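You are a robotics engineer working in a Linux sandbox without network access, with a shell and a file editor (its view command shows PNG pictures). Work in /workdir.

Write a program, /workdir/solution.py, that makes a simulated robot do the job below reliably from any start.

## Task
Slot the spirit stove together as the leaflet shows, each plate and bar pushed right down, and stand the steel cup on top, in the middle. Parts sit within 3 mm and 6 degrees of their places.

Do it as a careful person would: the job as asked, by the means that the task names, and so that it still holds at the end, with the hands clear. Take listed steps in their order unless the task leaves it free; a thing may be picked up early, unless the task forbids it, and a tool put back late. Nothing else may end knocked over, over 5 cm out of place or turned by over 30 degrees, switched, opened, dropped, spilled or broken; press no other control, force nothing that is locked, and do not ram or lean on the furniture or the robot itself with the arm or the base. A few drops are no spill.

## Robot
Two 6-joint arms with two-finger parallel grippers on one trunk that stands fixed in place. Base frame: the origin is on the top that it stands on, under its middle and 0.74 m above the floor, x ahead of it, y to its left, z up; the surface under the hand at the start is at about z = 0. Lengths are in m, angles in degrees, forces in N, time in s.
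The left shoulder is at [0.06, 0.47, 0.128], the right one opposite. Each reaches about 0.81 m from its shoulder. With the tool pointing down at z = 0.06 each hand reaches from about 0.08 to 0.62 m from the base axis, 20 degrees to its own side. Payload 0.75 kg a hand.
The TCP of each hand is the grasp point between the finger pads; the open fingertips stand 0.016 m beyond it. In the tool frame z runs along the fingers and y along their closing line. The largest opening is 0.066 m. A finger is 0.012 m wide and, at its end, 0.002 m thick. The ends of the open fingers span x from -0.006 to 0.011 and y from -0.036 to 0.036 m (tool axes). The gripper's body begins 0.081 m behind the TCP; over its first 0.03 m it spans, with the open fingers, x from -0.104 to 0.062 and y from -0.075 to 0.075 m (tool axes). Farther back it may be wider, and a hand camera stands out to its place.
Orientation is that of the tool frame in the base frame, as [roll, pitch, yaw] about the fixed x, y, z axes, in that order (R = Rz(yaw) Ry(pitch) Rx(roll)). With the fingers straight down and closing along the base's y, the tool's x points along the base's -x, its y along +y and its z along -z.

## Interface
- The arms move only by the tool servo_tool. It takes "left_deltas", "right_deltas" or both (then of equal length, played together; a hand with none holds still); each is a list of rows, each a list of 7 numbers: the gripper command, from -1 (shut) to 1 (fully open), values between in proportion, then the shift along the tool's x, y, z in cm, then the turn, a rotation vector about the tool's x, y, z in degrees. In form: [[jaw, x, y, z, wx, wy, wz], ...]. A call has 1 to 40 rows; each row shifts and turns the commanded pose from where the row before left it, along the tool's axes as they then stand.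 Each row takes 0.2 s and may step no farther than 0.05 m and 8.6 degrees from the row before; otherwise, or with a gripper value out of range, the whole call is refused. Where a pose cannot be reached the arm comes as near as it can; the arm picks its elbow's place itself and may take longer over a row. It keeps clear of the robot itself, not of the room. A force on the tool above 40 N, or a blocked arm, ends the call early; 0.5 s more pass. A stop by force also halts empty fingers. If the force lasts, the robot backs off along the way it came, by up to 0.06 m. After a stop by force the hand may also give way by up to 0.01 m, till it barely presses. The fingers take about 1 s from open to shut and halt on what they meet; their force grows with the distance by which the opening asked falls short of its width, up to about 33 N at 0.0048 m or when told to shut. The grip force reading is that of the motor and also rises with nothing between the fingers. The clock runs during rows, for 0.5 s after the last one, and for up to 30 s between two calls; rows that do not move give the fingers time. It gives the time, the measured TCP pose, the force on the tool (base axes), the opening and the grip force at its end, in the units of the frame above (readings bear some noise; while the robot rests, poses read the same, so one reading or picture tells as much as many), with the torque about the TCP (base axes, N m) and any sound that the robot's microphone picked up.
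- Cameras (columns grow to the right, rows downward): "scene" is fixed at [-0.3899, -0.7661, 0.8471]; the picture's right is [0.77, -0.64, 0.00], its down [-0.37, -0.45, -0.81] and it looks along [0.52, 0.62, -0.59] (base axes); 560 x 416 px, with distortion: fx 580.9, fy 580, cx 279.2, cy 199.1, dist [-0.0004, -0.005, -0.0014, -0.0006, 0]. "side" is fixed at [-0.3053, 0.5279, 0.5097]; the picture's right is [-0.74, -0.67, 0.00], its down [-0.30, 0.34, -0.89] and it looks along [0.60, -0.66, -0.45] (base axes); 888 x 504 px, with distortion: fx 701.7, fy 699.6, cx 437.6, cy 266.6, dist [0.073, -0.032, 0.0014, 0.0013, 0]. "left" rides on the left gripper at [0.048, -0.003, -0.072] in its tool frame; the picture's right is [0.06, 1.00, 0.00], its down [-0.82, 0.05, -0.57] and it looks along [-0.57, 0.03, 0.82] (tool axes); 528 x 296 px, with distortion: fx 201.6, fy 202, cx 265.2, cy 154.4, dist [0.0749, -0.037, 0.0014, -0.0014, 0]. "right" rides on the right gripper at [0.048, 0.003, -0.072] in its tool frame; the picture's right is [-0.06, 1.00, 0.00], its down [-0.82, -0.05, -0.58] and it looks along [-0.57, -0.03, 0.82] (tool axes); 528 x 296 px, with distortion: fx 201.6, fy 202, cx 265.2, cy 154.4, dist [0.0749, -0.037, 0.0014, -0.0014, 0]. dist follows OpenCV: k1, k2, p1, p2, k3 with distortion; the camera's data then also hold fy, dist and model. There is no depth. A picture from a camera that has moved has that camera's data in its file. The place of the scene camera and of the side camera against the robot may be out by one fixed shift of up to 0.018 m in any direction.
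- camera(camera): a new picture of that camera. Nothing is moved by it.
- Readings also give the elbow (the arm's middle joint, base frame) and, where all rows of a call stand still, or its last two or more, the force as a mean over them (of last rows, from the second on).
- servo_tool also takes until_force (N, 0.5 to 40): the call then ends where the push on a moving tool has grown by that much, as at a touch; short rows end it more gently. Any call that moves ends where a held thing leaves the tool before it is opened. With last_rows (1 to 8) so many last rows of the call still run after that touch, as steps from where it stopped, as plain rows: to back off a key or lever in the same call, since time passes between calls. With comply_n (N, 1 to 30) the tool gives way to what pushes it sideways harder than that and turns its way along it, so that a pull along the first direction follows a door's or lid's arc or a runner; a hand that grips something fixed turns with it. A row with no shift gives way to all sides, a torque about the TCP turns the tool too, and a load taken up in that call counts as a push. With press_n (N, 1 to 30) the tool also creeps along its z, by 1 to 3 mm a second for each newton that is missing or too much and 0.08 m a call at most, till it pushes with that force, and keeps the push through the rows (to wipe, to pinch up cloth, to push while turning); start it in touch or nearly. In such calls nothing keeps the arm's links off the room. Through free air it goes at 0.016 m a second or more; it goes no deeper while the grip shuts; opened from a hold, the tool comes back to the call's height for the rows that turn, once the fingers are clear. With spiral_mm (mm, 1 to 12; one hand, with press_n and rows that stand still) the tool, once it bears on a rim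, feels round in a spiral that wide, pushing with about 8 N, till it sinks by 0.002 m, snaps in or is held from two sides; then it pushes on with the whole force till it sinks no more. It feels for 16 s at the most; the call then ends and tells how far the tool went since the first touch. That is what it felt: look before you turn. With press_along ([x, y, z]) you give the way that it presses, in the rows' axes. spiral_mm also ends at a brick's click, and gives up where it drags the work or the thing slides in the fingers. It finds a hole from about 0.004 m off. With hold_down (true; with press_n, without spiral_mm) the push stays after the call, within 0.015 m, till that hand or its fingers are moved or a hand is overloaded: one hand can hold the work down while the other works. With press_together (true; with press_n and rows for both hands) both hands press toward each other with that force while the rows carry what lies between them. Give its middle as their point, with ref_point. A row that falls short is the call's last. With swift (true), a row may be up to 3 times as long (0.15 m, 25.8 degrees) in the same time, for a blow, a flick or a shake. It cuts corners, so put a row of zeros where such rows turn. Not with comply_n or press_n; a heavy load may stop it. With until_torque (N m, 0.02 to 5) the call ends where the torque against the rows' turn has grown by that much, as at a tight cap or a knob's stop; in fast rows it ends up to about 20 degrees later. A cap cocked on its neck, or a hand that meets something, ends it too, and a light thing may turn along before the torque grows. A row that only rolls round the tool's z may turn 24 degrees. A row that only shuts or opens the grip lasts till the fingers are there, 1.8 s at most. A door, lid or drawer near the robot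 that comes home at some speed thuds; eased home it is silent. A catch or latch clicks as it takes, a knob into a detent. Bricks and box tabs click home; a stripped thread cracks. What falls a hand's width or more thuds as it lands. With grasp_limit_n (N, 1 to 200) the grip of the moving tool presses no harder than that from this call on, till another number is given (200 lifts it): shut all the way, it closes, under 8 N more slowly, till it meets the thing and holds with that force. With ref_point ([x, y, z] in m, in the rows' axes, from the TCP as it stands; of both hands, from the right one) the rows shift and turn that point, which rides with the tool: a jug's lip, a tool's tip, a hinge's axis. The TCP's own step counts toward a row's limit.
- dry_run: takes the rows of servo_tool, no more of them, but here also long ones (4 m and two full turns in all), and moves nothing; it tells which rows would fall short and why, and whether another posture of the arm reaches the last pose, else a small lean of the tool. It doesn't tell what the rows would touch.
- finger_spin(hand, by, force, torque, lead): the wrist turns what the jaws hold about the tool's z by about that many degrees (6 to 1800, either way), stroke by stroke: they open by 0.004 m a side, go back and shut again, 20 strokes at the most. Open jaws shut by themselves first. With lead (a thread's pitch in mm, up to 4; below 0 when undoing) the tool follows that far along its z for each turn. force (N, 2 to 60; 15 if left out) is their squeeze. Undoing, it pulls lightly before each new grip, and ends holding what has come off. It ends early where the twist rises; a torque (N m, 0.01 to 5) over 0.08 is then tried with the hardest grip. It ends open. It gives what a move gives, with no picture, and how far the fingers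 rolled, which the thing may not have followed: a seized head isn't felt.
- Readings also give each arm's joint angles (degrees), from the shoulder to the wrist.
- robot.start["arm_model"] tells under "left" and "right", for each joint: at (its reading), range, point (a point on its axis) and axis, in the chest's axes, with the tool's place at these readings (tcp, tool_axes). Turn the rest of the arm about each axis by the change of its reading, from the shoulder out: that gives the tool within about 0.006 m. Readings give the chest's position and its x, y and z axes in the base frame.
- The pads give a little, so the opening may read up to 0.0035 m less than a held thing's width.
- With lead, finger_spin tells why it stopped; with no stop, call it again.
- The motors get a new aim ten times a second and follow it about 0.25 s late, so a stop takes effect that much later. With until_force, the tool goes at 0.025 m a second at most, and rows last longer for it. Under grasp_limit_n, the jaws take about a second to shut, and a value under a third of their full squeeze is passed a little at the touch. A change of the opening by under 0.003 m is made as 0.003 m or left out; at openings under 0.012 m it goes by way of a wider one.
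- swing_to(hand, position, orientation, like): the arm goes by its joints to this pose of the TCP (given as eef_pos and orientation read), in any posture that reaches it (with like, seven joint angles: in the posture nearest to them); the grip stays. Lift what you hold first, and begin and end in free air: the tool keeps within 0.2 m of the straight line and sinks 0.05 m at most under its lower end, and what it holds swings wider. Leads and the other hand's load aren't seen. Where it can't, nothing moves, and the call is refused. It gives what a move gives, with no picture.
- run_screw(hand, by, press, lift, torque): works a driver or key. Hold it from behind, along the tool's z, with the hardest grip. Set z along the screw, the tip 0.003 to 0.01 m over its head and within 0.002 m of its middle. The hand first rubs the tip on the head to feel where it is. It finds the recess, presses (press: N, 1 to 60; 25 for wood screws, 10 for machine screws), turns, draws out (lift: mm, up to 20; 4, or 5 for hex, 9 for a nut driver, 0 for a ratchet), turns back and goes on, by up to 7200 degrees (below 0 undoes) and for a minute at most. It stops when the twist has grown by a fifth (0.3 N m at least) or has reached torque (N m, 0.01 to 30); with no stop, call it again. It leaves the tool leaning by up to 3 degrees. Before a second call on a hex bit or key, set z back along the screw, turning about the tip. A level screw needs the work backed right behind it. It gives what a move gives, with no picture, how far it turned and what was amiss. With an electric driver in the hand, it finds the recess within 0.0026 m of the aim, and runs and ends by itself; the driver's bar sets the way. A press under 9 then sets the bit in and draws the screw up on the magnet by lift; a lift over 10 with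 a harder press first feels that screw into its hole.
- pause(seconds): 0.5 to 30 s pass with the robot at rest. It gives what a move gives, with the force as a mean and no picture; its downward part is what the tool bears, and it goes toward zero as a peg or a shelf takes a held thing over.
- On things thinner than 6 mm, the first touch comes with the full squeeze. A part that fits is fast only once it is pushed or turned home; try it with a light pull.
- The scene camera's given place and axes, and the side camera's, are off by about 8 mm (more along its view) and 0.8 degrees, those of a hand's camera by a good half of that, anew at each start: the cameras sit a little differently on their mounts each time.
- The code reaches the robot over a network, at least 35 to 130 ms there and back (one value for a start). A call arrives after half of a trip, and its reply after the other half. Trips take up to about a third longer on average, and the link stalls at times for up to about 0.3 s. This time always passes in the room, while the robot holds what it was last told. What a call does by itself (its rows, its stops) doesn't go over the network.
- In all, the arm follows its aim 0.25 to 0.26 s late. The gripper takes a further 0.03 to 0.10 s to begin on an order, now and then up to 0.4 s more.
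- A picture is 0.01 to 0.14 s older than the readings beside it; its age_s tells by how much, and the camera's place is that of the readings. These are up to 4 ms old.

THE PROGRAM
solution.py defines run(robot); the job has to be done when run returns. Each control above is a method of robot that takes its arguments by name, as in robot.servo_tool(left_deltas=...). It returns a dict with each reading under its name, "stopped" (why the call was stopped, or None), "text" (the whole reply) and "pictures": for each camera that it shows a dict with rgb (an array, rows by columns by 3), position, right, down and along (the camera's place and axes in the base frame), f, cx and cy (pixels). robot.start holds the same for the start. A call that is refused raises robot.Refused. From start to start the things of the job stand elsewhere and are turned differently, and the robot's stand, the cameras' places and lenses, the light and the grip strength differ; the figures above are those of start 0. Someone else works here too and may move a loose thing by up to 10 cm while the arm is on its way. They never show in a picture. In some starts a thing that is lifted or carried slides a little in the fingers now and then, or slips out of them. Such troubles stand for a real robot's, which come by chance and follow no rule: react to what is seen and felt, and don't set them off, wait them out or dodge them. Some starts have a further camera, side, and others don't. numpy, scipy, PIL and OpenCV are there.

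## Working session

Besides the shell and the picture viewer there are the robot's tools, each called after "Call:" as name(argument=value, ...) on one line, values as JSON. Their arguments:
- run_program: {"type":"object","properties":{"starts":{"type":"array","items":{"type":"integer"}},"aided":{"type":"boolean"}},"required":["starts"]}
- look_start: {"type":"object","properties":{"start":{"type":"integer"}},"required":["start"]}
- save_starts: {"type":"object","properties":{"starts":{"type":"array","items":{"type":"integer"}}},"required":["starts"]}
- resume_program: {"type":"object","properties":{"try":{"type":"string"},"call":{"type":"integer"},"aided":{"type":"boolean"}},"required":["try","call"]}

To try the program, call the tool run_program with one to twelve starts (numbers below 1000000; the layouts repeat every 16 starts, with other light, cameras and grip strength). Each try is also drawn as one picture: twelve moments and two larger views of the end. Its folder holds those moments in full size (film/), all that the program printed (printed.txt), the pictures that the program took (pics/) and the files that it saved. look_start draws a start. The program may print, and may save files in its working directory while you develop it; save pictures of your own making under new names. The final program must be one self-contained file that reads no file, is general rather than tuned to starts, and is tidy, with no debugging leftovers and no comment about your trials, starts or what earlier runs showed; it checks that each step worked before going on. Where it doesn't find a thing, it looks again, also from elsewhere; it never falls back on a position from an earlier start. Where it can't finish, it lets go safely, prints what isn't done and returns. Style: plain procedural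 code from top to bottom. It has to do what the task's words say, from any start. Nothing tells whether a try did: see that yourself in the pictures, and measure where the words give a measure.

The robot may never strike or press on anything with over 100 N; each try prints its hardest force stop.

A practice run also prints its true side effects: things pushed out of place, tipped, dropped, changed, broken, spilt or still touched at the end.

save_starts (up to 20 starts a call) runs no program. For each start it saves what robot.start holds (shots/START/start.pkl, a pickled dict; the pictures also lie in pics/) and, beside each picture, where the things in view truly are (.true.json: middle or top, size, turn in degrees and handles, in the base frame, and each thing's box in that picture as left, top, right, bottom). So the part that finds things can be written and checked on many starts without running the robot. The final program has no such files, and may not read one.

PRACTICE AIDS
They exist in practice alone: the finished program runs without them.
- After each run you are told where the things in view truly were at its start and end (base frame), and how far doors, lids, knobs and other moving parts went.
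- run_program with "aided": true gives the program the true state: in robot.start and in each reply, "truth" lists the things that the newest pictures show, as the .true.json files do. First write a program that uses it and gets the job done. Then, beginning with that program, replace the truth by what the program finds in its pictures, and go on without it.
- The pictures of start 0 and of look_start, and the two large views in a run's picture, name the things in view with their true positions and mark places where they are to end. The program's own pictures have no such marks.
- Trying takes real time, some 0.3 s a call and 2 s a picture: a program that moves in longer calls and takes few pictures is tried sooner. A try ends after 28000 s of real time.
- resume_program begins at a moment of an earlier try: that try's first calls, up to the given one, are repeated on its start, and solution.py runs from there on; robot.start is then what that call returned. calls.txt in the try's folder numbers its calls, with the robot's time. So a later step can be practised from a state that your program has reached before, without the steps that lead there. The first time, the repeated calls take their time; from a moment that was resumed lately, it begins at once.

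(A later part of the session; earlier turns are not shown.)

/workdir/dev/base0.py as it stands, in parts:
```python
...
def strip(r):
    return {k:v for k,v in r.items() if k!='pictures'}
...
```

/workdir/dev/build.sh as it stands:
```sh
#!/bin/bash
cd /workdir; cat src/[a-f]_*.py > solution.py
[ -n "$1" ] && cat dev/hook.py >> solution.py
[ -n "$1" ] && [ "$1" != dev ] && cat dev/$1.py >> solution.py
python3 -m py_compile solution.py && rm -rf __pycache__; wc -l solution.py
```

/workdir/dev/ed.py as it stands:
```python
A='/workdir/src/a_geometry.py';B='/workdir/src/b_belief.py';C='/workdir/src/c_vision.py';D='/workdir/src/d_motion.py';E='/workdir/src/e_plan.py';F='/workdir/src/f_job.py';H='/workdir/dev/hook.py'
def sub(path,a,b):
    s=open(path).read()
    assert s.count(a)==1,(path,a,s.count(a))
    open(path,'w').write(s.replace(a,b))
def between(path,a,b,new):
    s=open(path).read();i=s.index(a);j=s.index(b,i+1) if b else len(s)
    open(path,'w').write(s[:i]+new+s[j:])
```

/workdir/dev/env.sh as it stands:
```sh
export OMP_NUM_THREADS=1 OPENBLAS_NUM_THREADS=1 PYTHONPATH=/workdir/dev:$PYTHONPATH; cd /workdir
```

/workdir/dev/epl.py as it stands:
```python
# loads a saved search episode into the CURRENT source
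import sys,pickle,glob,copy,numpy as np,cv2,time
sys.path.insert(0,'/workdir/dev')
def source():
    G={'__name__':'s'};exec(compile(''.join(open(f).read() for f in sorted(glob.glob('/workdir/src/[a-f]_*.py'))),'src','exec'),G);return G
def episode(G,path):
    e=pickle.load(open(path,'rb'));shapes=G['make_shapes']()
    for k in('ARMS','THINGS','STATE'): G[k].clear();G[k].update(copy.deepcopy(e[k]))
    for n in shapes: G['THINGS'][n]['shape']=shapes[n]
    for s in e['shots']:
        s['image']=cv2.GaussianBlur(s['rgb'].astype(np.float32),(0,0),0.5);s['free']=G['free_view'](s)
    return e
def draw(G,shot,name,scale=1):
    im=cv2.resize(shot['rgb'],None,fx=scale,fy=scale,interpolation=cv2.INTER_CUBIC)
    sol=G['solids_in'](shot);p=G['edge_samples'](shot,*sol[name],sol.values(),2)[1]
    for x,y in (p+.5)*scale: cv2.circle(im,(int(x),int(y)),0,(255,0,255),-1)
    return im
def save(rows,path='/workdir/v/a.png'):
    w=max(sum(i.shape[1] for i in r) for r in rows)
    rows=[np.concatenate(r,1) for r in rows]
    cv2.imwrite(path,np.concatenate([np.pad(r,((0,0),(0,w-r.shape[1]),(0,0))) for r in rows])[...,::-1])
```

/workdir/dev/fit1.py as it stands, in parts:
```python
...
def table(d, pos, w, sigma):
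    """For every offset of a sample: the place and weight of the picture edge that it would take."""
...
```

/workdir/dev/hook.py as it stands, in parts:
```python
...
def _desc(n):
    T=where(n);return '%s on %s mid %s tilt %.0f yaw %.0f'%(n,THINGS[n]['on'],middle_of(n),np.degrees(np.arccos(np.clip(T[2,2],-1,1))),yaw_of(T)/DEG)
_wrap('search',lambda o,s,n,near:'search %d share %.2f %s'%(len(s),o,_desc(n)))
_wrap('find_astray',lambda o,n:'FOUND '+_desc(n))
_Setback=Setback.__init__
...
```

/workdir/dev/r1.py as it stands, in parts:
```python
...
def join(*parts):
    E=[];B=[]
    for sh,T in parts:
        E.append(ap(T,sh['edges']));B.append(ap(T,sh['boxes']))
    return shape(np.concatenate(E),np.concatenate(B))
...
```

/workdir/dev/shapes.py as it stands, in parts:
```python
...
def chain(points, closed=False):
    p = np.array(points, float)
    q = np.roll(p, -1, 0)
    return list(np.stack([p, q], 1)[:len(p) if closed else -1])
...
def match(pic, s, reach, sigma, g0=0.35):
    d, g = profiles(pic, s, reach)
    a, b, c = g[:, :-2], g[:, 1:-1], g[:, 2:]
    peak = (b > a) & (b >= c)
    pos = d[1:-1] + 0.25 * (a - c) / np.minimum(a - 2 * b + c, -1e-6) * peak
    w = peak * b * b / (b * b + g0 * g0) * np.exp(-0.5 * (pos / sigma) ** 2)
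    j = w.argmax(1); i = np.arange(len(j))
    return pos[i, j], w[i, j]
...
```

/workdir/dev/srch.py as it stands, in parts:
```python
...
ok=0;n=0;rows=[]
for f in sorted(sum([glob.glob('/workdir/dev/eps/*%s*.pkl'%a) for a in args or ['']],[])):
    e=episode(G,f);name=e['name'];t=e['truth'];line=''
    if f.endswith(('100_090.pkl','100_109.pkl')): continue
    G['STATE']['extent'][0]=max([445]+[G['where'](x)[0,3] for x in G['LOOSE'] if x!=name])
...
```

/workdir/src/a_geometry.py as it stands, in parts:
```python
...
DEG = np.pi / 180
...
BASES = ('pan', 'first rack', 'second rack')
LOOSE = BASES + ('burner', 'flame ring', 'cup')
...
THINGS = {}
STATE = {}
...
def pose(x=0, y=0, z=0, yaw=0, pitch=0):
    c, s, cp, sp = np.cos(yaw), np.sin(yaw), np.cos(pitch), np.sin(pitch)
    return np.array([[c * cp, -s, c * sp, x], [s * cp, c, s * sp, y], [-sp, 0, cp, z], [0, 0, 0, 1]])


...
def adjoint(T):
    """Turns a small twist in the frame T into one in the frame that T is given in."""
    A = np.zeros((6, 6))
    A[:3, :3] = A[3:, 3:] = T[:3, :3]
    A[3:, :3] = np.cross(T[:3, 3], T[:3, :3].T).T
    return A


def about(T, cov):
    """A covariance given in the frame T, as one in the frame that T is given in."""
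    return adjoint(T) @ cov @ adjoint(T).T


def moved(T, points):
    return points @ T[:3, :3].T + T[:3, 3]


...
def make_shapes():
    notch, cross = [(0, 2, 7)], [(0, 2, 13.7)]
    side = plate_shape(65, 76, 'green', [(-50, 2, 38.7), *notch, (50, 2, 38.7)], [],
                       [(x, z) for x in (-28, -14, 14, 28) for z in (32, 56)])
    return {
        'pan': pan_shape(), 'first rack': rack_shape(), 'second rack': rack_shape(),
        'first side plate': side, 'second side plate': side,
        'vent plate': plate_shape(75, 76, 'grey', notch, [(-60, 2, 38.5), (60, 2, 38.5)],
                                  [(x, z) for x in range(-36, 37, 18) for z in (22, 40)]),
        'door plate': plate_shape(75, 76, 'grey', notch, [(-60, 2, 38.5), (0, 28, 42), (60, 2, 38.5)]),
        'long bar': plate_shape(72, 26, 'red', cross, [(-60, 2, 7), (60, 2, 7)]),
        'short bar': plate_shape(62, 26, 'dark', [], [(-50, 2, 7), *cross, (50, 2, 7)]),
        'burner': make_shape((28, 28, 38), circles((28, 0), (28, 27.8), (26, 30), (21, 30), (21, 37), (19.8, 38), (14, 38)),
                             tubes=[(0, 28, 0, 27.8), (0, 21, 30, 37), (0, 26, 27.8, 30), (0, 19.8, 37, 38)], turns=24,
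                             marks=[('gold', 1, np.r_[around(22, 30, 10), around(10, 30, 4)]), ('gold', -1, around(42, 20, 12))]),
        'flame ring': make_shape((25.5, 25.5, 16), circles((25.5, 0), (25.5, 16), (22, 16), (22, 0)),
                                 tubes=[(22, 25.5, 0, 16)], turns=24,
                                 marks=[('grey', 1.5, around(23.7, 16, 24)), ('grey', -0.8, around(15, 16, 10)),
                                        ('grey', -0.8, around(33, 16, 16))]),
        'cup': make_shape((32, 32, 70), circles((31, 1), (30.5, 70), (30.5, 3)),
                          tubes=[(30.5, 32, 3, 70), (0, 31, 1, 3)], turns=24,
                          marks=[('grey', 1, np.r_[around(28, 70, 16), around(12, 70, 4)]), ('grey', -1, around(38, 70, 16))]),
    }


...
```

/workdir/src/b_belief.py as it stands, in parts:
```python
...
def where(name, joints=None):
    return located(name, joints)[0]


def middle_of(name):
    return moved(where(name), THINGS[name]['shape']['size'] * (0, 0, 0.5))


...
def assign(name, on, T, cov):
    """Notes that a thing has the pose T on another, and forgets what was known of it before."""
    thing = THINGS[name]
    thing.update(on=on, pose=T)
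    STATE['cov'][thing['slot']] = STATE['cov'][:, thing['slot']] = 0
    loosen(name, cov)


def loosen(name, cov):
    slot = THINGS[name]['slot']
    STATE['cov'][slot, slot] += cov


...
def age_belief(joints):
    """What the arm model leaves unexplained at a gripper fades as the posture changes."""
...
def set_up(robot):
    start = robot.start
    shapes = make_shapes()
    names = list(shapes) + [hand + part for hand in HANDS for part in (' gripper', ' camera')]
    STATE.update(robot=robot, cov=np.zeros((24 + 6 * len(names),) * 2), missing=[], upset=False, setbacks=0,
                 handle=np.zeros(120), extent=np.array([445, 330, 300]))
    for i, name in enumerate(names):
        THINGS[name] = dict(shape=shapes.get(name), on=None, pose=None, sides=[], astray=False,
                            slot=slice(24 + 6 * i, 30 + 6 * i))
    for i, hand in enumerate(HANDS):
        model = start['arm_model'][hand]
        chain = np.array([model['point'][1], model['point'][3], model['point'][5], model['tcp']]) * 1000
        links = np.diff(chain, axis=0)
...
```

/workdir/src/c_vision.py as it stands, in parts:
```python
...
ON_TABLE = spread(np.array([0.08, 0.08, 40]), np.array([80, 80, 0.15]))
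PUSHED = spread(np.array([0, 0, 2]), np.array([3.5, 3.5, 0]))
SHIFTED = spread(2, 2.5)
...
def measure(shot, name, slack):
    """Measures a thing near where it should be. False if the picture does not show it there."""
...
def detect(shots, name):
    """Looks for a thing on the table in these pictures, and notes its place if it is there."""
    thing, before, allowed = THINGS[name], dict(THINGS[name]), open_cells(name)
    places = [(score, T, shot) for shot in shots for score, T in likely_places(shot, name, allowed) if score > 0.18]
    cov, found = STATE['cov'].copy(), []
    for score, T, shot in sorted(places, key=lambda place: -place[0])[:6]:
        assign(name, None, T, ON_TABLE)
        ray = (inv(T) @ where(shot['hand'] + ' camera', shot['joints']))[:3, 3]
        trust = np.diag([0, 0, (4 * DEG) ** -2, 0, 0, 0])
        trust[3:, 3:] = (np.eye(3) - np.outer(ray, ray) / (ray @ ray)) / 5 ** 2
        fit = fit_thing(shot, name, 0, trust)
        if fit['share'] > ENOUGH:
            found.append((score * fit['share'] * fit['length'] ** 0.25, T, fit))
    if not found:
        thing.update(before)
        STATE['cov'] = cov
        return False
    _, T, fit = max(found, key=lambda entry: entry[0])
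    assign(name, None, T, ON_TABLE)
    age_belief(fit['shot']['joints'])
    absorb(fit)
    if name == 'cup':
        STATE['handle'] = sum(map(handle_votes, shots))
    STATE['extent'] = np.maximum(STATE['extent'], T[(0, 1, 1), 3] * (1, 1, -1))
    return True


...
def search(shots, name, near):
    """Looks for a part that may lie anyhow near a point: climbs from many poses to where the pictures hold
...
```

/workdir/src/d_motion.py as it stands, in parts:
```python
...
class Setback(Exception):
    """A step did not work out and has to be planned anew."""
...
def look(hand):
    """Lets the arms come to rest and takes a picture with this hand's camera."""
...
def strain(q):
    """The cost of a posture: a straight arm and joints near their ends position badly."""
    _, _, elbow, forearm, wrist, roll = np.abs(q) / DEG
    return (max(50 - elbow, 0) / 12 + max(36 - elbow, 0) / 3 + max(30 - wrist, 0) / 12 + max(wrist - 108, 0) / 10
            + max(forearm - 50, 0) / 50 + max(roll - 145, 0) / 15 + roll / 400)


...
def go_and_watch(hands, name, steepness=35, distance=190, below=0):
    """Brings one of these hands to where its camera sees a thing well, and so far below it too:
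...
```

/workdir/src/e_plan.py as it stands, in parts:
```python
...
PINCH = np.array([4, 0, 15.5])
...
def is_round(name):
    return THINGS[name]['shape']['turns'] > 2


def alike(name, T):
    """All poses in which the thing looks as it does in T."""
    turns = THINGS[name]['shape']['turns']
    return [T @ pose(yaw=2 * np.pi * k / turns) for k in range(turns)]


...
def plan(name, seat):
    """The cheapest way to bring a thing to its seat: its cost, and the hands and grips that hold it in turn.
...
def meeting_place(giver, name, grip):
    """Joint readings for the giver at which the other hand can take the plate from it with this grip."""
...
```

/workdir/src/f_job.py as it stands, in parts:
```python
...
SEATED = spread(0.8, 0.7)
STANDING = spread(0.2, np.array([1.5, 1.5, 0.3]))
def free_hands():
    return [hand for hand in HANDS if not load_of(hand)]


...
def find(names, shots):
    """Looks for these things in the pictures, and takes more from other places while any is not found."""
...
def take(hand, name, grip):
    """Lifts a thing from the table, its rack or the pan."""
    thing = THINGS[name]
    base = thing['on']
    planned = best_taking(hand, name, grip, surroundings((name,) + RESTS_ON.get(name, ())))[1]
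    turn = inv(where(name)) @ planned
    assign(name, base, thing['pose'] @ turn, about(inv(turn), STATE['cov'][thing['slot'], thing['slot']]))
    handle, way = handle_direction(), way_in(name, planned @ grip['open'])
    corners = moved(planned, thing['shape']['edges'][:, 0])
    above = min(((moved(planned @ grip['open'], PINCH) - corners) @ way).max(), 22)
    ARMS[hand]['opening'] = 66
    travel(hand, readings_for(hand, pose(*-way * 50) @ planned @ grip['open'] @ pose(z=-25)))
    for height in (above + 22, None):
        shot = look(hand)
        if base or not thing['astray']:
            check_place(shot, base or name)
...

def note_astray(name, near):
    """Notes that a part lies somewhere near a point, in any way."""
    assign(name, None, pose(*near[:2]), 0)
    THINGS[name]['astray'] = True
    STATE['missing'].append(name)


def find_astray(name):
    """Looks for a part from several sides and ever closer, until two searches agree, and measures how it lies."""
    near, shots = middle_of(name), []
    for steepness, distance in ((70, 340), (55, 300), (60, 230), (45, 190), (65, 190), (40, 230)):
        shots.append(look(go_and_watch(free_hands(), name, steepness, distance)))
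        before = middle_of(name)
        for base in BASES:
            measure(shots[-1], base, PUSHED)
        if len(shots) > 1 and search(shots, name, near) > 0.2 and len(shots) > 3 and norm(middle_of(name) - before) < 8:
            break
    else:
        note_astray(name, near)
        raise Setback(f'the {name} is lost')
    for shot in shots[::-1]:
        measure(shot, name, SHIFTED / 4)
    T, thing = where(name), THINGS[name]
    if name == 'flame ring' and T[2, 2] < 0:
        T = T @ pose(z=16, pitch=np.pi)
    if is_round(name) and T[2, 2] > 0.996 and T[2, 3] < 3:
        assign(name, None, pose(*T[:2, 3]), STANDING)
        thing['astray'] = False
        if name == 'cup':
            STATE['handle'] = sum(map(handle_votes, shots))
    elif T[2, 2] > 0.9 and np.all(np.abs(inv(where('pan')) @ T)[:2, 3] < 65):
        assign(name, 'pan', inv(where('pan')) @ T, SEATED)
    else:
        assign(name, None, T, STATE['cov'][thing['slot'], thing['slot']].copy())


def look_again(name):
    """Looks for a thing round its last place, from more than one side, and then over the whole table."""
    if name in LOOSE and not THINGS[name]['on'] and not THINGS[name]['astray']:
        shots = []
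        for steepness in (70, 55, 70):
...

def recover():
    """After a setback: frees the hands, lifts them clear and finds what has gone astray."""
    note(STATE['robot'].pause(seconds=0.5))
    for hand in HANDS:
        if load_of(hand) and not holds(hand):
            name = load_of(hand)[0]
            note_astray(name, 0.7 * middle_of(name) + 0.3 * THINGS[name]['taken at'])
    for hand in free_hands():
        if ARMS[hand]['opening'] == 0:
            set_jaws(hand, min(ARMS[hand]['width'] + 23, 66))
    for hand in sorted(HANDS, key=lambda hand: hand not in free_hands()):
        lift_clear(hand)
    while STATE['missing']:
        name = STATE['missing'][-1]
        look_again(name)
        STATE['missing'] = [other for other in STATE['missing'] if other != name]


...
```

```bash
. /workdir/dev/env.sh; cat > /tmp/e.py <<'E'
from ed import *
sub(B,'''def loosen(name, cov):''','''def reframe(name, turn):
    """Describes a thing in another of the frames in which it looks alike."""
    thing, carry = THINGS[name], adjoint(inv(turn))
    thing['pose'] = thing['pose'] @ turn
    STATE['cov'][thing['slot']] = carry @ STATE['cov'][thing['slot']]
    STATE['cov'][:, thing['slot']] = STATE['cov'][:, thing['slot']] @ carry.T


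def loosen(name, cov):''')
sub(F,'''    turn = inv(where(name)) @ planned
    assign(name, base, thing['pose'] @ turn, about(inv(turn), STATE['cov'][thing['slot'], thing['slot']]))
''','''    reframe(name, inv(where(name)) @ planned)
''')
sub(C,'''    assign(name, None, T, ON_TABLE)
    age_belief(''','''    assign(name, None, T, ON_TABLE)
    thing['astray'] = False
    age_belief(''')
between(F,"def note_astray(","def recover(",'''def note_astray(name, near):
    """Notes that a part lies somewhere near a point, in any way, and has to be looked for."""
    assign(name, None, pose(*near[:2]), 0)
    THINGS[name]['astray'] = True
    STATE['missing'].append(name)


def find_astray(name):
    """Looks for a part from several sides and ever closer, until two searches agree, and measures how it lies."""
    near, shots = middle_of(name), []
    note_astray(name, near)
    for steepness, distance in ((70, 340), (55, 300), (60, 230), (45, 190), (65, 190), (40, 230)):
        shots.append(look(go_and_watch(free_hands(), name, steepness, distance)))
        before = middle_of(name)
        for base in BASES:
            measure(shots[-1], base, PUSHED)
        if len(shots) > 1 and search(shots, name, near) > 0.2 and len(shots) > 3 and norm(middle_of(name) - before) < 8:
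            break
    else:
        note_astray(name, near)
        return False
    if name == 'flame ring' and where(name)[2, 2] < 0:
        reframe(name, pose(z=16, pitch=np.pi))
    if is_round(name) and where(name)[2, 2] > 0.985 and where(name)[2, 3] < 4:
        assign(name, None, pose(*middle_of(name)[:2]), STANDING + PUSHED)
        THINGS[name]['astray'] = False
    for shot in shots[::-1]:
        measure(shot, name, SHIFTED / 4 if THINGS[name]['astray'] else PUSHED)
    on_pan = inv(where('pan')) @ where(name)
    if on_pan[2, 2] > 0.9 and np.abs(on_pan[:2, 3]).max() < 65:
        assign(name, 'pan', on_pan, SEATED)
    if name == 'cup':
        STATE['handle'] = sum(map(handle_votes, shots))
    return True


def look_again(name):
    """Looks for a thing round its last place, as it should stand and then as it may lie, and last over the whole table."""
    if name in LOOSE and not THINGS[name]['on'] and not THINGS[name]['astray']:
        shots = []
        for steepness in (70, 55, 70):
            shots.append(look(go_and_watch(free_hands(), name, steepness, 320)))
            if measure(shots[-1], name, PUSHED) or detect(shots, name):
                return
    if name in BASES or not find_astray(name):
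        if name not in LOOSE:
            raise Setback(f'the {name} is lost')
        find([name], [])


''')
sub(H,"lambda o,n:'FOUND '+_desc(n)","lambda o,n:('FOUND ' if o else 'LOST ')+_desc(n)")
E
python3 /tmp/e.py; cat > dev/plans.py <<'E'
# plans the recovery for saved episodes
from epl import *
import re
G=source();np.set_printoptions(precision=1,suppress=True);globals().update({k:v for k,v in G.items() if not k.startswith('__')})
def g_(h,g): return '%s %s z%s s%d k%d'%(h[0],moved(g['shut'],PINCH).round().astype(int),g['shut'][:3,2],g['span'],g['skew'])
for f in sorted(sum([glob.glob('/workdir/dev/eps/*%s*.pkl'%a) for a in sys.argv[1:] or ['']],[])):
    if f.endswith(('100_090.pkl','100_109.pkl','104_120.pkl','103_094.pkl')): continue
    e=episode(G,f);name=e['name']
    for t in THINGS.values(): t['astray']=t.get('fallen',False)
    STATE['extent'][0]=max([445]+[where(x)[0,3] for x in LOOSE if x!=name]);STATE['setbacks']=0
    search(e['shots'][:4],name,e['near'])
    for s in e['shots'][3::-1]: measure(s,name,SHIFTED/4)
    place={'long bar':pose(z=68,yaw=90*DEG)}.get(name,THINGS[name]['seat'])
    t0=time.time();c,chain=plan(name,where('pan')@place);out=''
    for (h,g),(h2,g2) in zip(chain,chain[1:]):
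        if is_round(name): break
        assign(name,h+' gripper',inv(g['shut']),0)
        try: q=meeting_place(h,name,g2);out+=' meet %.1f'%strain(q)
        except Setback: out+=' NOMEET'
    print(f[-11:-4],name[:10],e['truth']['tilt'],'%.1f'%c,re.sub(' +',' ',' > '.join(g_(*x) for x in chain)),out,'%.0fs'%(time.time()-t0),flush=True)
E
(python3 dev/plans.py 023_10[0-3] 024_21 > /tmp/s1.txt 2>&1 &); python3 dev/plans.py 023_10[4-7] 024_2[23]; sleep 8; cat /tmp/s1.txt
```

```text
104_068 burner 0 0.4 l [ 0 0 17] z[ 0.3 0. -1. ] s56 k0  0s
104_101 door plate 88 10.7 r [-14 -2 59] z[ 0. -1. 0.] s34 k0 > l [52 0 59] z[-0.5 0. -0.8] s3 k0 > r [-35 0 57] z[-0. 0. -1.] s3 k0  meet 0.1 meet 0.3 3s
104_156 first side 83 8.2 l [-20 0 59] z[ 0. 0. -1.] s3 k-36  1s
104_187 long bar 92 11.0 l [-48 -2 13] z[ 0. -1. 0.] s26 k0 > r [19 0 14] z[-0. 0. -1.] s3 k0  meet 0.1 1s
105_075 door plate 5 5.7 l [44 0 59] z[-0.4 0. -0.9] s3 k-18  2s
105_105 first side 0 0.2 l [ 0 0 57] z[ 0. 0. -1.] s3 k0  1s
106_069 burner 20 0.0 l [ 0 0 16] z[ 0. 0. -1.] s56 k0  0s
106_100 door plate 123 11.0 r [68 -2 26] z[ 0. -1. 0.] s13 k0 > l [ 0 0 58] z[ 0.2 -0. -1. ] s3 k0  meet 0.5 1s
106_132 second sid 0 6.1 r [35 0 58] z[-0.4 0. -0.9] s3 k0 > l [-35 0 58] z[ 0.4 -0. -0.9] s3 k0  meet 0.3 2s
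107_069 burner 0 0.1 l [ 0 0 16] z[ 0. 0. -1.] s56 k0  0s
107_103 second sid 23 15.2 r [58 -2 50] z[-0. -0.9 -0.3] s13 k0 > l [-35 0 59] z[ 0.5 -0. -0.8] s3 k0  meet 0.0 2s
107_133 vent plate 100 10.9 l [68 -2 14] z[-0. -1. -0.2] s13 k0 > r [ 0 0 58] z[-0.2 0. -1. ] s3 k0  meet 0.1 2s
_22_185 first side 107 15.6 l [-58 -2 62] z[ 0. -1. 0.] s13 k0 > r [35 0 59] z[-0.5 0. -0.8] s3 k0 > l [-35 0 58] z[ 0.2 -0. -1. ] s3 k0  meet 0.1 meet 0.3 3s
_23_086 burner 0 0.1 l [ 0 0 16] z[ 0. 0. -1.] s56 k0  0s
100_071 cup 0 0.1 l [ 0 -31 50] z[ 0. 0. -1.] s4 k0  0s
100_145 second sid 7 9.8 r [ 0 0 58] z[ 0.2 0. -1. ] s3 k0  1s
101_072 second sid 0 0.2 r [ 0 0 57] z[ 0. 0. -1.] s3 k0  1s
101_102 vent plate 90 9.9 r [64 0 63] z[-0.6 0. -0.8] s3 k-36 > l [ 0 0 57] z[-0. 0. -1.] s3 k0  meet 0.3 2s
102_069 burner 0 0.0 l [ 0 0 16] z[ 0. 0. -1.] s56 k0  0s
102_102 second sid 90 14.3 r [58 -2 62] z[-0. -1. -0.2] s13 k0 > l [ 0 0 58] z[ 0.2 0. -1. ] s3 k0  meet 0.1 2s
102_132 vent plate 90 20.1 l [-68 -2 26] z[-0. -1. -0.2] s13 k0 > r [52 0 59] z[-0.5 0. -0.8] s3 k0 > l [-35 0 57] z[-0. 0. -1.] s3 k0  meet 0.3 meet 0.3 3s
103_075 vent plate 45 5.0 l [64 0 38] z[-0.6 0. -0.8] s3 k0  1s
103_124 second sid 14 6.7 r [54 0 13] z[-0.6 0. -0.8] s3 k0 > l [ 0 0 57] z[-0. 0. -1.] s3 k0  meet 0.2 1s
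_21_067 burner 0 0.4 l [ 0 0 16] z[ 0. 0. -1.] s56 k0  0s
_21_207 first side 3 0.4 l [ 0 0 57] z[ 0. 0. -1.] s3 k0  1s
```

```bash
. /workdir/dev/env.sh; python3 - <<'E'
s=open('/workdir/dev/drop.py').read()
s=s[:s.index('_PLACE=')]+'''_take=take
def take(hand,name,grip):
    if 'rng' not in _CUR: _CUR['rng']=np.random.default_rng(int(STATE['robot'].start['pictures']['left']['rgb'].sum()))
    if name not in _CUR:
        _CUR[name]=1
        if _CUR['rng'].random()<0.6: _CUR['drop']=int(_CUR['rng'].integers(9,16) if is_round(name) else _CUR['rng'].integers(5,15))
    _take(hand,name,grip)
'''
open('/workdir/dev/drop.py','w').write(s)
E
dev/build.sh drop
```

```text
1875 solution.py
```

Call:
run_program(starts=[108,109,110,111,112,113], aided=true)

```text
start 108: the program ran to its end; ended at 852 s after 623 calls; force stops 0; side effects: none; picture: runs/025_start108/film.png
truly, at the start (base frame, m): stove pan middle [0.22, 0.091, 0.011], turned 173.0 degrees; side plate middle [0.262, 0.271, 0.05], turned -14.0 degrees; side plate middle [0.312, -0.14, 0.05], turned 22.0 degrees; door plate middle [0.294, -0.094, 0.05], turned 22.0 degrees; vent plate middle [0.275, 0.319, 0.05], turned -14.0 degrees; long pot bar middle [0.25, 0.223, 0.025], turned -14.0 degrees; short pot bar middle [0.275, -0.047, 0.025], turned 22.0 degrees; spirit burner middle [0.464, 0.306, 0.019], turned 87.0 degrees; flame ring middle [0.432, 0.172, 0.008], turned -69.0 degrees; steel cup middle [0.444, 0.045, 0.035], turned -96.0 degrees; plate rest middle [0.294, -0.094, 0.011], turned -68.0 degrees; plate rest middle [0.262, 0.271, 0.011], turned -104.0 degrees; stove leaflet middle [0.646, 0.07, 0.133], turned -93.0 degrees; penlight cell middle [0.265,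 -0.38, 0.012], turned -90.0 degrees; green flashlight middle [0.38, -0.435, 0.073], turned -81.0 degrees; penlight cell middle [0.265, -0.42, 0.012], turned -90.0 degrees
truly, at the end (base frame, m): stove pan middle [0.22, 0.091, 0.011], turned 173.0 degrees; side plate middle [0.28, 0.085, 0.044], turned -96.0 degrees; side plate middle [0.161, 0.098, 0.044], turned 84.0 degrees; door plate middle [0.215, 0.042, 0.044], turned 173.0 degrees; vent plate middle [0.226, 0.141, 0.044], turned -6.0 degrees; long pot bar middle [0.221, 0.091, 0.081], turned -6.0 degrees; short pot bar middle [0.268, -0.013, 0.002], turned 20.0 degrees; spirit burner middle [0.221, 0.091, 0.025], turned -160.0 degrees; flame ring middle [0.221, 0.09, 0.044], turned -59.0 degrees; steel cup middle [0.444, 0.045, 0.035], turned -96.0 degrees; green flashlight middle [0.38, -0.435, 0.073], turned -81.0 degrees; d cell middle [0.265, -0.469, 0.022], turned -90.0 degrees; yellow flashlight middle [0.39, -0.525, 0.098], turned -112.0 degrees; penlight cell middle [0.265, -0.42, 0.012], turned -90.0 degrees; penlight cell middle [0.265, -0.38, 0.012], turned -90.0 degrees; d cell middle [0.265, -0.529, 0.022], turned -90.0 degrees
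Setback: the flame ring has slipped from the left hand
Setback: the second side plate has slipped from the right hand
Setback: the long bar has slipped from the left hand
Setback: the short bar has slipped from the right hand
Setback: no arm reaches the short bar and its place
Setback: no arm reaches the short bar and its place
Setback: no arm reaches the short bar and its place
Setback: no arm reaches the short bar and its place
Setback: no arm reaches the short bar and its place
Setback: no arm reaches the short bar and its place
Setback: no arm reaches the short bar and its place
Setback: no arm reaches the short bar and its place
Setback: no arm reaches the short bar and its place
Setback: no arm reaches the short bar and its place
Setback: no arm reaches the short bar and its place
Setback: no arm reaches the short bar and its place
Not done: short bar, cup

start 109: the program ran to its end; ended at 1484 s after 1108 calls; force stops 1, the hardest at 63 N; side effects: none; picture: runs/025_start109/film.png
truly, at the start (base frame, m): stove pan middle [0.177, 0.231, 0.011], turned -148.0 degrees; side plate middle [0.289, 0.437, 0.05], turned -2.0 degrees; side plate middle [0.237, -0.023, 0.05], turned 36.0 degrees; door plate middle [0.207, 0.017, 0.05], turned 36.0 degrees; vent plate middle [0.291, 0.487, 0.05], turned -2.0 degrees; long pot bar middle [0.288, 0.387, 0.025], turned -2.0 degrees; short pot bar middle [0.178, 0.057, 0.025], turned 36.0 degrees; spirit burner middle [0.407, 0.407, 0.019], turned 82.0 degrees; flame ring middle [0.365, 0.276, 0.008], turned -102.0 degrees; steel cup middle [0.388, 0.138, 0.035], turned -41.0 degrees; yellow flashlight middle [0.34, -0.375, 0.098], turned -112.0 degrees; flashlight leaflet middle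 [0.559, -0.575, 0.133], turned -90.0 degrees; green flashlight middle [0.33, -0.285, 0.073], turned -81.0 degrees; plate rest middle [0.289, 0.437, 0.011], turned -92.0 degrees; d cell middle [0.215, -0.379, 0.022], turned -90.0 degrees; d cell middle [0.215, -0.319, 0.022], turned -90.0 degrees
truly, at the end (base frame, m): stove pan middle [0.177, 0.231, 0.011], turned -148.0 degrees; side plate middle [0.227, 0.264, 0.044], turned -58.0 degrees; side plate middle [0.127, 0.199, 0.044], turned 122.0 degrees; door plate middle [0.204, 0.189, 0.044], turned 33.0 degrees; vent plate middle [0.151, 0.273, 0.044], turned -147.0 degrees; long pot bar middle [0.177, 0.231, 0.081], turned -147.0 degrees; short pot bar middle [0.177, 0.231, 0.081], turned 122.0 degrees; spirit burner middle [0.177, 0.231, 0.025], turned 71.0 degrees; flame ring middle [0.177, 0.231, 0.044], turned -144.0 degrees; steel cup middle [0.427, 0.417, 0.025], turned 62.0 degrees; yellow flashlight middle [0.34, -0.375, 0.098], turned -112.0 degrees; d cell middle [0.215, -0.379, 0.022], turned -90.0 degrees; plate rest middle [0.289, 0.436, 0.011], turned -92.0 degrees; green flashlight middle [0.33, -0.285, 0.073], turned -81.0 degrees; d cell middle [0.215, -0.319, 0.022], turned -90.0 degrees; battery rest middle [0.215, -0.31, 0.004], turned -90.0 degrees
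Setback: the burner has slipped from the left hand
Setback: the second side plate has slipped from the left hand
Setback: the cup has slipped from the left hand
Setback: cannot find the cup
Setback: cannot find the cup
Setback: cannot find the cup
Setback: cannot find the cup
Setback: the cup is not where it was
Setback: the cup is not where it was
Setback: the cup is not where it was
Setback: the cup is not where it was
Setback: the cup is not where it was
Setback: the cup is not where it was
Setback: the cup is not where it was
Setback: the left arm stopped in row 7 (left hand): the force on the tool passed its limit at 63 N (the readings are fr
Not done: cup

start 110: the program ran to its end; ended at 1068 s after 842 calls; force stops 0; side effects: none; picture: runs/025_start110/film.png
truly, at the start (base frame, m): stove pan middle [0.22, 0.101, 0.011], turned -59.0 degrees; side plate middle [0.171, 0.302, 0.05], turned -5.0 degrees; side plate middle [0.164, -0.197, 0.05], turned -12.0 degrees; door plate middle [0.174, -0.148, 0.05], turned -12.0 degrees; vent plate middle [0.176, 0.351, 0.05], turned -5.0 degrees; long pot bar middle [0.167, 0.252, 0.025], turned -5.0 degrees; short pot bar middle [0.185, -0.099, 0.025], turned -12.0 degrees; spirit burner middle [0.331, 0.385, 0.019], turned 84.0 degrees; flame ring middle [0.421, 0.085, 0.008], turned 94.0 degrees; steel cup middle [0.403, -0.079, 0.035], turned 31.0 degrees; plate rest middle [0.174, -0.148, 0.011], turned -102.0 degrees; plate rest middle [0.171, 0.302, 0.011], turned -95.0 degrees; stove leaflet middle [0.602, 0.151, 0.133], turned -90.0 degrees; penlight cell middle [0.215, -0.38, 0.012], turned -90.0 degrees; green flashlight middle [0.33, -0.435, 0.073], turned -81.0 degrees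; penlight cell middle [0.215, -0.42, 0.012], turned -90.0 degrees
truly, at the end (base frame, m): stove pan middle [0.22, 0.102, 0.011], turned -59.0 degrees; side plate middle [0.19, 0.153, 0.044], turned -149.0 degrees; side plate middle [0.252, 0.05, 0.044], turned 31.0 degrees; door plate middle [0.178, 0.076, 0.044], turned 121.0 degrees; vent plate middle [0.264, 0.128, 0.044], turned -59.0 degrees; long pot bar middle [0.221, 0.102, 0.081], turned -59.0 degrees; short pot bar middle [0.221, 0.102, 0.081], turned 31.0 degrees; spirit burner middle [0.22, 0.101, 0.025], turned 41.0 degrees; flame ring middle [0.22, 0.101, 0.044], turned 52.0 degrees; steel cup middle [0.227, 0.114, 0.129], turned 62.0 degrees; green flashlight middle [0.33, -0.435, 0.073], turned -81.0 degrees; yellow flashlight middle [0.34, -0.525, 0.098], turned -112.0 degrees; d cell middle [0.215, -0.469, 0.022], turned -90.0 degrees; penlight cell middle [0.215, -0.42, 0.012], turned -90.0 degrees; d cell middle [0.215, -0.529, 0.022], turned -90.0 degrees; penlight cell middle [0.215, -0.38, 0.012], turned -90.0 degrees
Setback: the flame ring has slipped from the left hand
Setback: the flame ring has slipped from the left hand
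Setback: the first side plate has slipped from the left hand
Setback: the second side plate has slipped from the right hand
Setback: the second side plate does not go down
Setback: the long bar has slipped from the left hand
Setback: the cup has slipped from the right hand
The stove is put together and the cup stands on it.

start 111: the program ran to its end; ended at 545 s after 372 calls; force stops 0; side effects: st side a is still touched; picture: runs/025_start111/film.png
truly, at the start (base frame, m): stove pan middle [0.232, 0.173, 0.011], turned 87.0 degrees; side plate middle [0.281, 0.395, 0.05], turned 14.0 degrees; side plate middle [0.302, -0.159, 0.05], turned 14.0 degrees; door plate middle [0.29, -0.111, 0.05], turned 14.0 degrees; vent plate middle [0.269, 0.443, 0.05], turned 14.0 degrees; long pot bar middle [0.293, 0.346, 0.025], turned 14.0 degrees; short pot bar middle [0.277, -0.062, 0.025], turned 14.0 degrees; spirit burner middle [0.455, 0.38, 0.019], turned 112.0 degrees; flame ring middle [0.472, 0.241, 0.008], turned 18.0 degrees; steel cup middle [0.396, 0.072, 0.035], turned 87.0 degrees; plate rest middle [0.29, -0.111, 0.011], turned -76.0 degrees; plate rest middle [0.281, 0.395, 0.011], turned -76.0 degrees; stove leaflet middle [0.634, 0.064, 0.133], turned -88.0 degrees; penlight cell middle [0.265, -0.33, 0.012], turned -90.0 degrees; penlight cell middle [0.265, -0.37, 0.012], turned -90.0 degrees; green flashlight middle [0.38, -0.385, 0.073], turned -81.0 degrees
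truly, at the end (base frame, m): stove pan middle [0.232, 0.173, 0.011], turned 87.0 degrees; side plate middle [0.231, 0.115, 0.084], turned 178.0 degrees; side plate middle [0.302, -0.159, 0.05], turned 14.0 degrees; door plate middle [0.29, -0.111, 0.05], turned 14.0 degrees; vent plate middle [0.269, 0.444, 0.05], turned 14.0 degrees; long pot bar middle [0.293, 0.347, 0.025], turned 14.0 degrees; short pot bar middle [0.277, -0.062, 0.025], turned 14.0 degrees; spirit burner middle [0.233, 0.173, 0.025], turned 110.0 degrees; flame ring middle [0.233, 0.174, 0.044], turned 27.0 degrees; steel cup middle [0.396, 0.072, 0.035], turned 87.0 degrees; plate rest middle [0.29, -0.111, 0.011], turned -76.0 degrees; plate rest middle [0.281, 0.396, 0.011], turned -76.0 degrees; stove leaflet middle [0.634, 0.064, 0.133], turned -88.0 degrees
Setback: the burner has slipped from the left hand
Setback: the burner has slipped from the left hand
Setback: the flame ring has slipped from the left hand
Setback: the first side plate has slipped from the left hand
Setback: the left fingers met something
Setback: the pan is not where it was
Setback: the right arm does not reach
Setback: the right arm does not reach
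Setback: the right arm does not reach
Setback: the right arm does not reach
Setback: the right arm does not reach
Setback: the right arm does not reach
Setback: the right arm does not reach
Setback: the right arm does not reach
Setback: the right arm does not reach
Setback: the right arm does not reach
Setback: the right arm does not reach
The hands could not be freed and taken away.
Not done: first side plate, second side plate, vent plate, door plate, long bar, short bar, cup

start 112: the program ran to its end; ended at 1567 s after 949 calls; force stops 0; side effects: none; picture: runs/025_start112/film.png
truly, at the start (base frame, m): stove pan middle [0.25, 0.016, 0.011], turned -109.0 degrees; side plate middle [0.193, 0.217, 0.05], turned -15.0 degrees; side plate middle [0.221, -0.285, 0.05], turned 6.0 degrees; door plate middle [0.215, -0.235, 0.05], turned 6.0 degrees; vent plate middle [0.206, 0.266, 0.05], turned -15.0 degrees; long pot bar middle [0.18, 0.169, 0.025], turned -15.0 degrees; short pot bar middle [0.21, -0.185, 0.025], turned 6.0 degrees; spirit burner middle [0.483, 0.207, 0.019], turned -16.0 degrees; flame ring middle [0.394, 0.064, 0.008], turned -155.0 degrees; steel cup middle [0.448, -0.224, 0.035], turned -120.0 degrees; plate rest middle [0.215, -0.235, 0.011], turned -84.0 degrees; plate rest middle [0.193, 0.217, 0.011], turned -105.0 degrees; stove leaflet middle [0.645, -0.074, 0.133], turned -84.0 degrees; penlight cell middle [0.265, -0.48, 0.012], turned -90.0 degrees; green flashlight middle [0.38, -0.535, 0.073], turned -81.0 degrees; penlight cell middle [0.265, -0.52, 0.012], turned -90.0 degrees
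truly, at the end (base frame, m): stove pan middle [0.25, 0.016, 0.011], turned -109.0 degrees; side plate middle [0.271, 0.072, 0.044], turned -20.0 degrees; side plate middle [0.231, -0.041, 0.044], turned -20.0 degrees; door plate middle [0.205, 0.032, 0.044], turned 71.0 degrees; vent plate middle [0.299, -0.002, 0.044], turned 71.0 degrees; long pot bar middle [0.251, 0.015, 0.081], turned -109.0 degrees; short pot bar middle [0.211, -0.188, 0.025], turned 6.0 degrees; spirit burner middle [0.251, 0.016, 0.025], turned 15.0 degrees; flame ring middle [0.251, 0.016, 0.044], turned -168.0 degrees; steel cup middle [0.448, -0.224, 0.035], turned -120.0 degrees; green flashlight middle [0.38, -0.535, 0.073], turned -81.0 degrees; penlight cell middle [0.265, -0.48, 0.012], turned -90.0 degrees; penlight cell middle [0.265, -0.52, 0.012], turned -90.0 degrees; d cell middle [0.265, -0.569, 0.022], turned -90.0 degrees; battery rest middle [0.265, -0.56, 0.004], turned -90.0 degrees; yellow flashlight middle [0.39, -0.625, 0.098], turned -112.0 degrees
Setback: the first side plate has slipped from the left hand
Setback: the second side plate has slipped from the right hand
Setback: the right fingers did not get to their place
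Setback: the right fingers did not get to their place
Setback: the vent plate has slipped from the left hand
Setback: the long bar has slipped from the left hand
Setback: the short bar has slipped from the right hand
Setback: the short bar is lost
Setback: the short bar is lost
Setback: the short bar is lost
Setback: the short bar is lost
Setback: the short bar is lost
Setback: the short bar is lost
Setback: the short bar is lost
Setback: the short bar is lost
Setback: the short bar is lost
Setback: the short bar is lost
Setback: the short bar is lost
Setback: the short bar is lost
Setback: the short bar is lost
Not done: short bar, cup

start 113: the program ran to its end; ended at 958 s after 661 calls; force stops 0; side effects: none; picture: runs/025_start113/film.png
truly, at the start (base frame, m): stove pan middle [0.317, 0.142, 0.011], turned -99.0 degrees; side plate middle [0.243, 0.351, 0.05], turned 28.0 degrees; side plate middle [0.274, -0.146, 0.05], turned -13.0 degrees; door plate middle [0.285, -0.097, 0.05], turned -13.0 degrees; vent plate middle [0.219, 0.395, 0.05], turned 28.0 degrees; long pot bar middle [0.267, 0.307, 0.025], turned 28.0 degrees; short pot bar middle [0.296, -0.048, 0.025], turned -13.0 degrees; spirit burner middle [0.4, 0.343, 0.019], turned -72.0 degrees; flame ring middle [0.458, 0.12, 0.008], turned -33.0 degrees; steel cup middle [0.463, -0.011, 0.035], turned -4.0 degrees; plate rest middle [0.285, -0.097, 0.011], turned -103.0 degrees; plate rest middle [0.243, 0.351, 0.011], turned -62.0 degrees; penlight cell middle [0.265, -0.33, 0.012], turned -90.0 degrees; stove leaflet middle [0.643, 0.119, 0.133], turned -92.0 degrees; penlight cell middle [0.265, -0.37, 0.012], turned -90.0 degrees; green flashlight middle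 [0.38, -0.385, 0.073], turned -81.0 degrees
truly, at the end (base frame, m): stove pan middle [0.317, 0.141, 0.011], turned -99.0 degrees; side plate middle [0.308, 0.082, 0.044], turned 171.0 degrees; side plate middle [0.327, 0.2, 0.044], turned 171.0 degrees; door plate middle [0.367, 0.133, 0.044], turned -99.0 degrees; vent plate middle [0.268, 0.148, 0.044], turned -99.0 degrees; long pot bar middle [0.253, 0.332, 0.014], turned 27.0 degrees; short pot bar middle [0.296, -0.048, 0.025], turned -13.0 degrees; spirit burner middle [0.317, 0.141, 0.025], turned -117.0 degrees; flame ring middle [0.317, 0.141, 0.044], turned -39.0 degrees; steel cup middle [0.463, -0.011, 0.035], turned -4.0 degrees; yellow flashlight middle [0.39, -0.475, 0.098], turned -112.0 degrees; green flashlight middle [0.38, -0.385, 0.073], turned -81.0 degrees; d cell middle [0.265, -0.419, 0.022], turned -90.0 degrees; d cell middle [0.265, -0.479, 0.022], turned -90.0 degrees; penlight cell middle [0.265, -0.37, 0.012], turned -90.0 degrees; battery rest middle [0.265, -0.41, 0.004], turned -90.0 degrees
Setback: the burner has slipped from the left hand
Setback: the first side plate has slipped from the left hand
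Setback: the second side plate has slipped from the right hand
Setback: the second side plate has slipped from the right hand
Setback: the second side plate has slipped from the right hand
Setback: the long bar has slipped from the left hand
Setback: no arm reaches the long bar and its place
Setback: no arm reaches the long bar and its place
Setback: no arm reaches the long bar and its place
Setback: no arm reaches the long bar and its place
Setback: no arm reaches the long bar and its place
Setback: no arm reaches the long bar and its place
Setback: no arm reaches the long bar and its place
Setback: no arm reaches the long bar and its place
Setback: no arm reaches the long bar and its place
Setback: no arm reaches the long bar and its place
Setback: no arm reaches the long bar and its place
Setback: no arm reaches the long bar and its place
Not done: long bar, short bar, cup
```

```bash
. /workdir/dev/env.sh; cat > dev/drops.py <<'E'
# summary of drops: last true pose of the dropped thing, what was found, the plan, and how it went
import sys,glob,re
key={'burner':'spirit burner','flame ring':'flame ring','cup':'steel cup','first side plate':'side plate','second side plate':'side plate','long bar':'long pot bar','short bar':'short pot bar'}
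for d in sorted(glob.glob('/workdir/runs/%s*'%sys.argv[1])):
    print('==',d.split('/')[-1]);name=None;true='';shares=[];show=0;last=''
    for l in open(d+'/log.txt'):
        l=re.sub(r' +',' ',l.strip()).replace('[ ','[').replace(' ]',']');w=l.split(' ',2)
        if len(w)<3: continue
        s=w[2]
        m=re.match(r'> note_astray (.*)',s)
        if m: name=m.group(1)
        if s.startswith('TRUE'):
            key.setdefault('T',{})[re.match(r'TRUE ([a-z ]*)',s).group(1).strip()]=re.sub(r' P \[.*?\]','',s[5:]).split('[',1)[1]
        if s.startswith('search'): shares.append(s.split()[3][1:])
        if s.startswith(('FOUND','LOST')):
            print(w[0],re.sub(r' on None| mid|\.\d','',s)[:70],' '.join(shares),'| true [',key['T'].get(key.get(name,name),'').replace('.',''));shares=[];show=1
        elif s.startswith('plan') and show: print('     ',re.sub(r'\.\d(?=[ \]].*z\[)|left|right|span |skew ','',s.split('cost')[1])[:130]);show=0
        elif s.startswith('SETBACK') and 'slipped' not in s and s!=last: print('   ',w[0],s[:90]);last=s
E
python3 dev/drops.py 025 | awk '!(/LOST/ && c++>5)'
```

```text
== 025_start108
129 FOUND flame ring [415 154 7] tilt 0 yaw 0 .88 .89 .85 | true [ 418 153 8] yaw -690 tilt 0 [0 16]
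       0  [0. 0. 5.] z[0. 0. -1.] 51 0
266 FOUND second side plate [292 -96 49] tilt 13 yaw -158 .06 .25 .22 | true [ 293 -99 50] yaw 220 tilt 11 [12 87]
       21  [-58 -1 50.] z[0. -1. 0.] 13 0 >  [0. 0. 57] z[-0.2 0. -1.] 3 0
518 FOUND long bar on pan [217 140 94] tilt 1 yaw 171 .59 .58 .57 | true [ 220 140 95] yaw -80 tilt 0 [82 108]
       0  [19. 0. 13] z[0. 0. -1.] 3 0
610 FOUND short bar [265 -12. 1] tilt 90 yaw -160 .77 .80 .90 | true [ 268 -13 2] yaw 200 tilt 90 [0 3]
       inf
    610 SETBACK no arm reaches the short bar and its place
== 025_start109
78 FOUND burner on pan [233 264. 40] tilt 0 yaw 114 .95 .92 .94 | true [ 230 264 41] yaw 930 tilt 0 [22 60]
       0  [0. 0. 16.] z[0. 0. -1.] 56 0
270 FOUND second side plate [238 -22 50.] tilt 0 yaw -144 .07 .21 .29 | true [ 238 -23 50] yaw 360 tilt 0 [12 88]
       0  [0. 0. 57.] z[0. 0. -1.] 3 0
620 LOST cup [247 234 35.] tilt 0 yaw 0 .17 .16 .06 .04 .04 | true [ 427 417 25] yaw 620 tilt 90 [-26 76]
    695 SETBACK cannot find the cup
714 LOST cup [247 234 35.] tilt 0 yaw 0 .26 .11 .03 .05 .06 | true [ 427 417 25] yaw 620 tilt 90 [-26 76]
808 LOST cup [247 234 35.] tilt 0 yaw 0 .17 .15 .08 .21 .06 | true [ 427 417 25] yaw 620 tilt 90 [-26 76]
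902 LOST cup [247 234 35.] tilt 0 yaw 0 .12 .07 .06 .05 .04 | true [ 427 417 25] yaw 620 tilt 90 [-26 76]
996 LOST cup [247 234 35.] tilt 0 yaw 0 .23 .08 .04 .03 .04 | true [ 427 417 25] yaw 620 tilt 90 [-26 76]
       2  [0. 31 50.] z[0. 0. -1.] 4 0
    1048 SETBACK the cup is not where it was
    1102 SETBACK the left arm stopped in row 7 (left hand): the force on the tool passed its limit 
== 025_start110
129 FOUND flame ring [358 71. 7] tilt 0 yaw 0 .00 .95 .91 | true [ 356 81 8] yaw 1210 tilt 0 [0 16]
       0  [0. 0. 5.] z[0. 0. -1.] 51 0
158 FOUND flame ring on pan [280. 81. 21] tilt 19 yaw 70 .66 .68 .66 | true [ 277 89 22] yaw 1080 tilt 19 [3 42]
       0  [0. 0. 5.] z[0. 0. -1.] 51 0
244 FOUND first side plate [177 295 49] tilt 0 yaw 174 .50 .41 .45 | true [ 172 302 65] yaw -50 tilt 0 [27 103]
       0  [0. 0. 57.] z[0. 0. -1.] 3 0
330 FOUND second side plate [162 -200 49] tilt 3 yaw 166 .60 .55 .62 | true [ 164 -195 50] yaw -120 tilt 3 [12 88]
       0  [0. 0. 57] z[0.2 0. -1.] 3 0
    391 SETBACK the second side plate does not go down
618 FOUND long bar [182 259 20] tilt 115 yaw -6 .77 .81 .81 | true [ 178 268 19] yaw -50 tilt 116 [12 26]
       11  [61. 0. 13.] z[-0 0. 0] 3 -36 >  [-19. 0. 15] z[-0.5 0. -0.8] 3 0
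791 FOUND cup [359 -66 34] tilt 0 yaw -0 .59 .56 .53 | true [ 372 -51 35] yaw 310 tilt 0 [0 70]
       1  [0. -31 51.] z[0.3 0. -1.] 4 0
== 025_start111
76 FOUND burner [445 376. 18] tilt 0 yaw 0 .15 .17 .14 | true [ 440 379 19] yaw 970 tilt 0 [0 38]
       0  [0. 0. 16.] z[0. 0. -1.] 56 0
105 FOUND burner [443 375 18] tilt 0 yaw 0 .09 .99 .02 | true [ 439 379 19] yaw 1000 tilt 0 [0 38]
       0  [0. 0. 16.] z[0. 0. -1.] 56 0
185 FOUND flame ring [415 205 7] tilt 0 yaw 0 .91 .90 .86 | true [ 411 209 8] yaw 460 tilt 0 [0 16]
       0  [0. 0. 5.] z[0. 0. -1.] 51 0
269 FOUND first side plate [309. 305 13] tilt 107 yaw 14 .69 .74 .79 | true [ 305 309 13] yaw 140 tilt 107 [0 25]
       15  [58 -1 50.] z[-0. -1. -0] 13 0 >  [-35. 0. 59] z[0 -0. -0] 3 0 >  [35. 0. 57] z[-0.2 0. -1.] 3 0
    280 SETBACK the left fingers met something
    339 SETBACK the pan is not where it was
    342 SETBACK the right arm does not reach
== 025_start112
184 FOUND first side plate [198. 144 26.] tilt 131 yaw -14 .66 .75 .74 | true [ 198 149 26] yaw -150 tilt 131 [0 52]
       12  [58 -1 50.] z[0. -1. 0] 13 0 >  [0. 0. 57] z[0.2 0. -1.] 3 0
296 FOUND second side plate [216 -343 7] tilt 100 yaw -173 .57 .63 .72 | true [ 214 -340 8] yaw 70 tilt 99 [0 16]
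       12  [-58 -1 50.] z[0. -1. 0] 13 0 >  [0. 0. 57] z[-0.2 0. -1.] 3 0
    309 SETBACK the right fingers did not get to their place
435 FOUND vent plate [196 206. 24] tilt 89 yaw 164 .68 .74 .70 | true [ 198 210 23] yaw -160 tilt 90 [21 24]
       9  [64. 0. 63.] z[-1. 0. 0.] 3 -36 >  [0. 0. 58] z[-0.4 0. -0.9] 3 0
625 FOUND long bar [173 172 25] tilt 1 yaw -15 .39 .50 .51 | true [ 175 175 25] yaw -160 tilt 0 [12 38]
       0  [19. 0. 13] z[0. 0. -1.] 3 0
718 LOST short bar [212. -190 13.] tilt 0 yaw 0 .25 .40 0.04 .21 0.06 | true [ 211 -188 25] yaw 60 tilt 0 [12 38]
    718 SETBACK the short bar is lost
== 025_start113
78 FOUND burner on pan [326 151. 30] tilt 13 yaw 167 .96 .88 .92 | true [ 322 149 31] yaw -1190 tilt 13 [5 57]
       0  [0. 0. 16.] z[0. 0. -1.] 56 0
217 FOUND first side plate [295 285 20] tilt 120 yaw 27 .64 .71 .76 | true [ 292 283 21] yaw 270 tilt 120 [0 41]
       16  [-58 -1 50.] z[0. -1. 0] 13 0 >  [35. 0. 59] z[-0 0. -0] 3 0 >  [-35. 0. 57] z[0.2 -0. -1.] 3 0
345 FOUND second side plate [253 -204. 1] tilt 90 yaw -14 .44 .58 .66 | true [ 249 -207 2] yaw -140 tilt 90 [0 3]
       15  [58 -1 62.] z[-0. -1. -0] 13 0 >  [0. 0. 57] z[0.2 0. -1.] 3 0
373 FOUND second side plate [256 -204 1] tilt 90 yaw -16 .70 .77 .80 | true [ 251 -207 2] yaw -160 tilt 90 [0 3]
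       15  [58 -1 62.] z[-0. -1. -0] 13 0 >  [0. 0. 57] z[0.2 0. -1.] 3 0
401 FOUND second side plate [258 -206 1] tilt 90 yaw 162 .73 .76 .75 | true [ 253 -209 2] yaw -180 tilt 90 [0 3]
       16  [-58 -1 50.] z[0. -1. 0.] 13 0 >  [20. -0. 57] z[-0.2 0. -1.] 3 0
648 FOUND long bar [256 335 13] tilt 94 yaw -152 .75 .78 .72 | true [ 253 332 14] yaw 270 tilt 90 [12 15]
       inf
    648 SETBACK no arm reaches the long bar and its place
```

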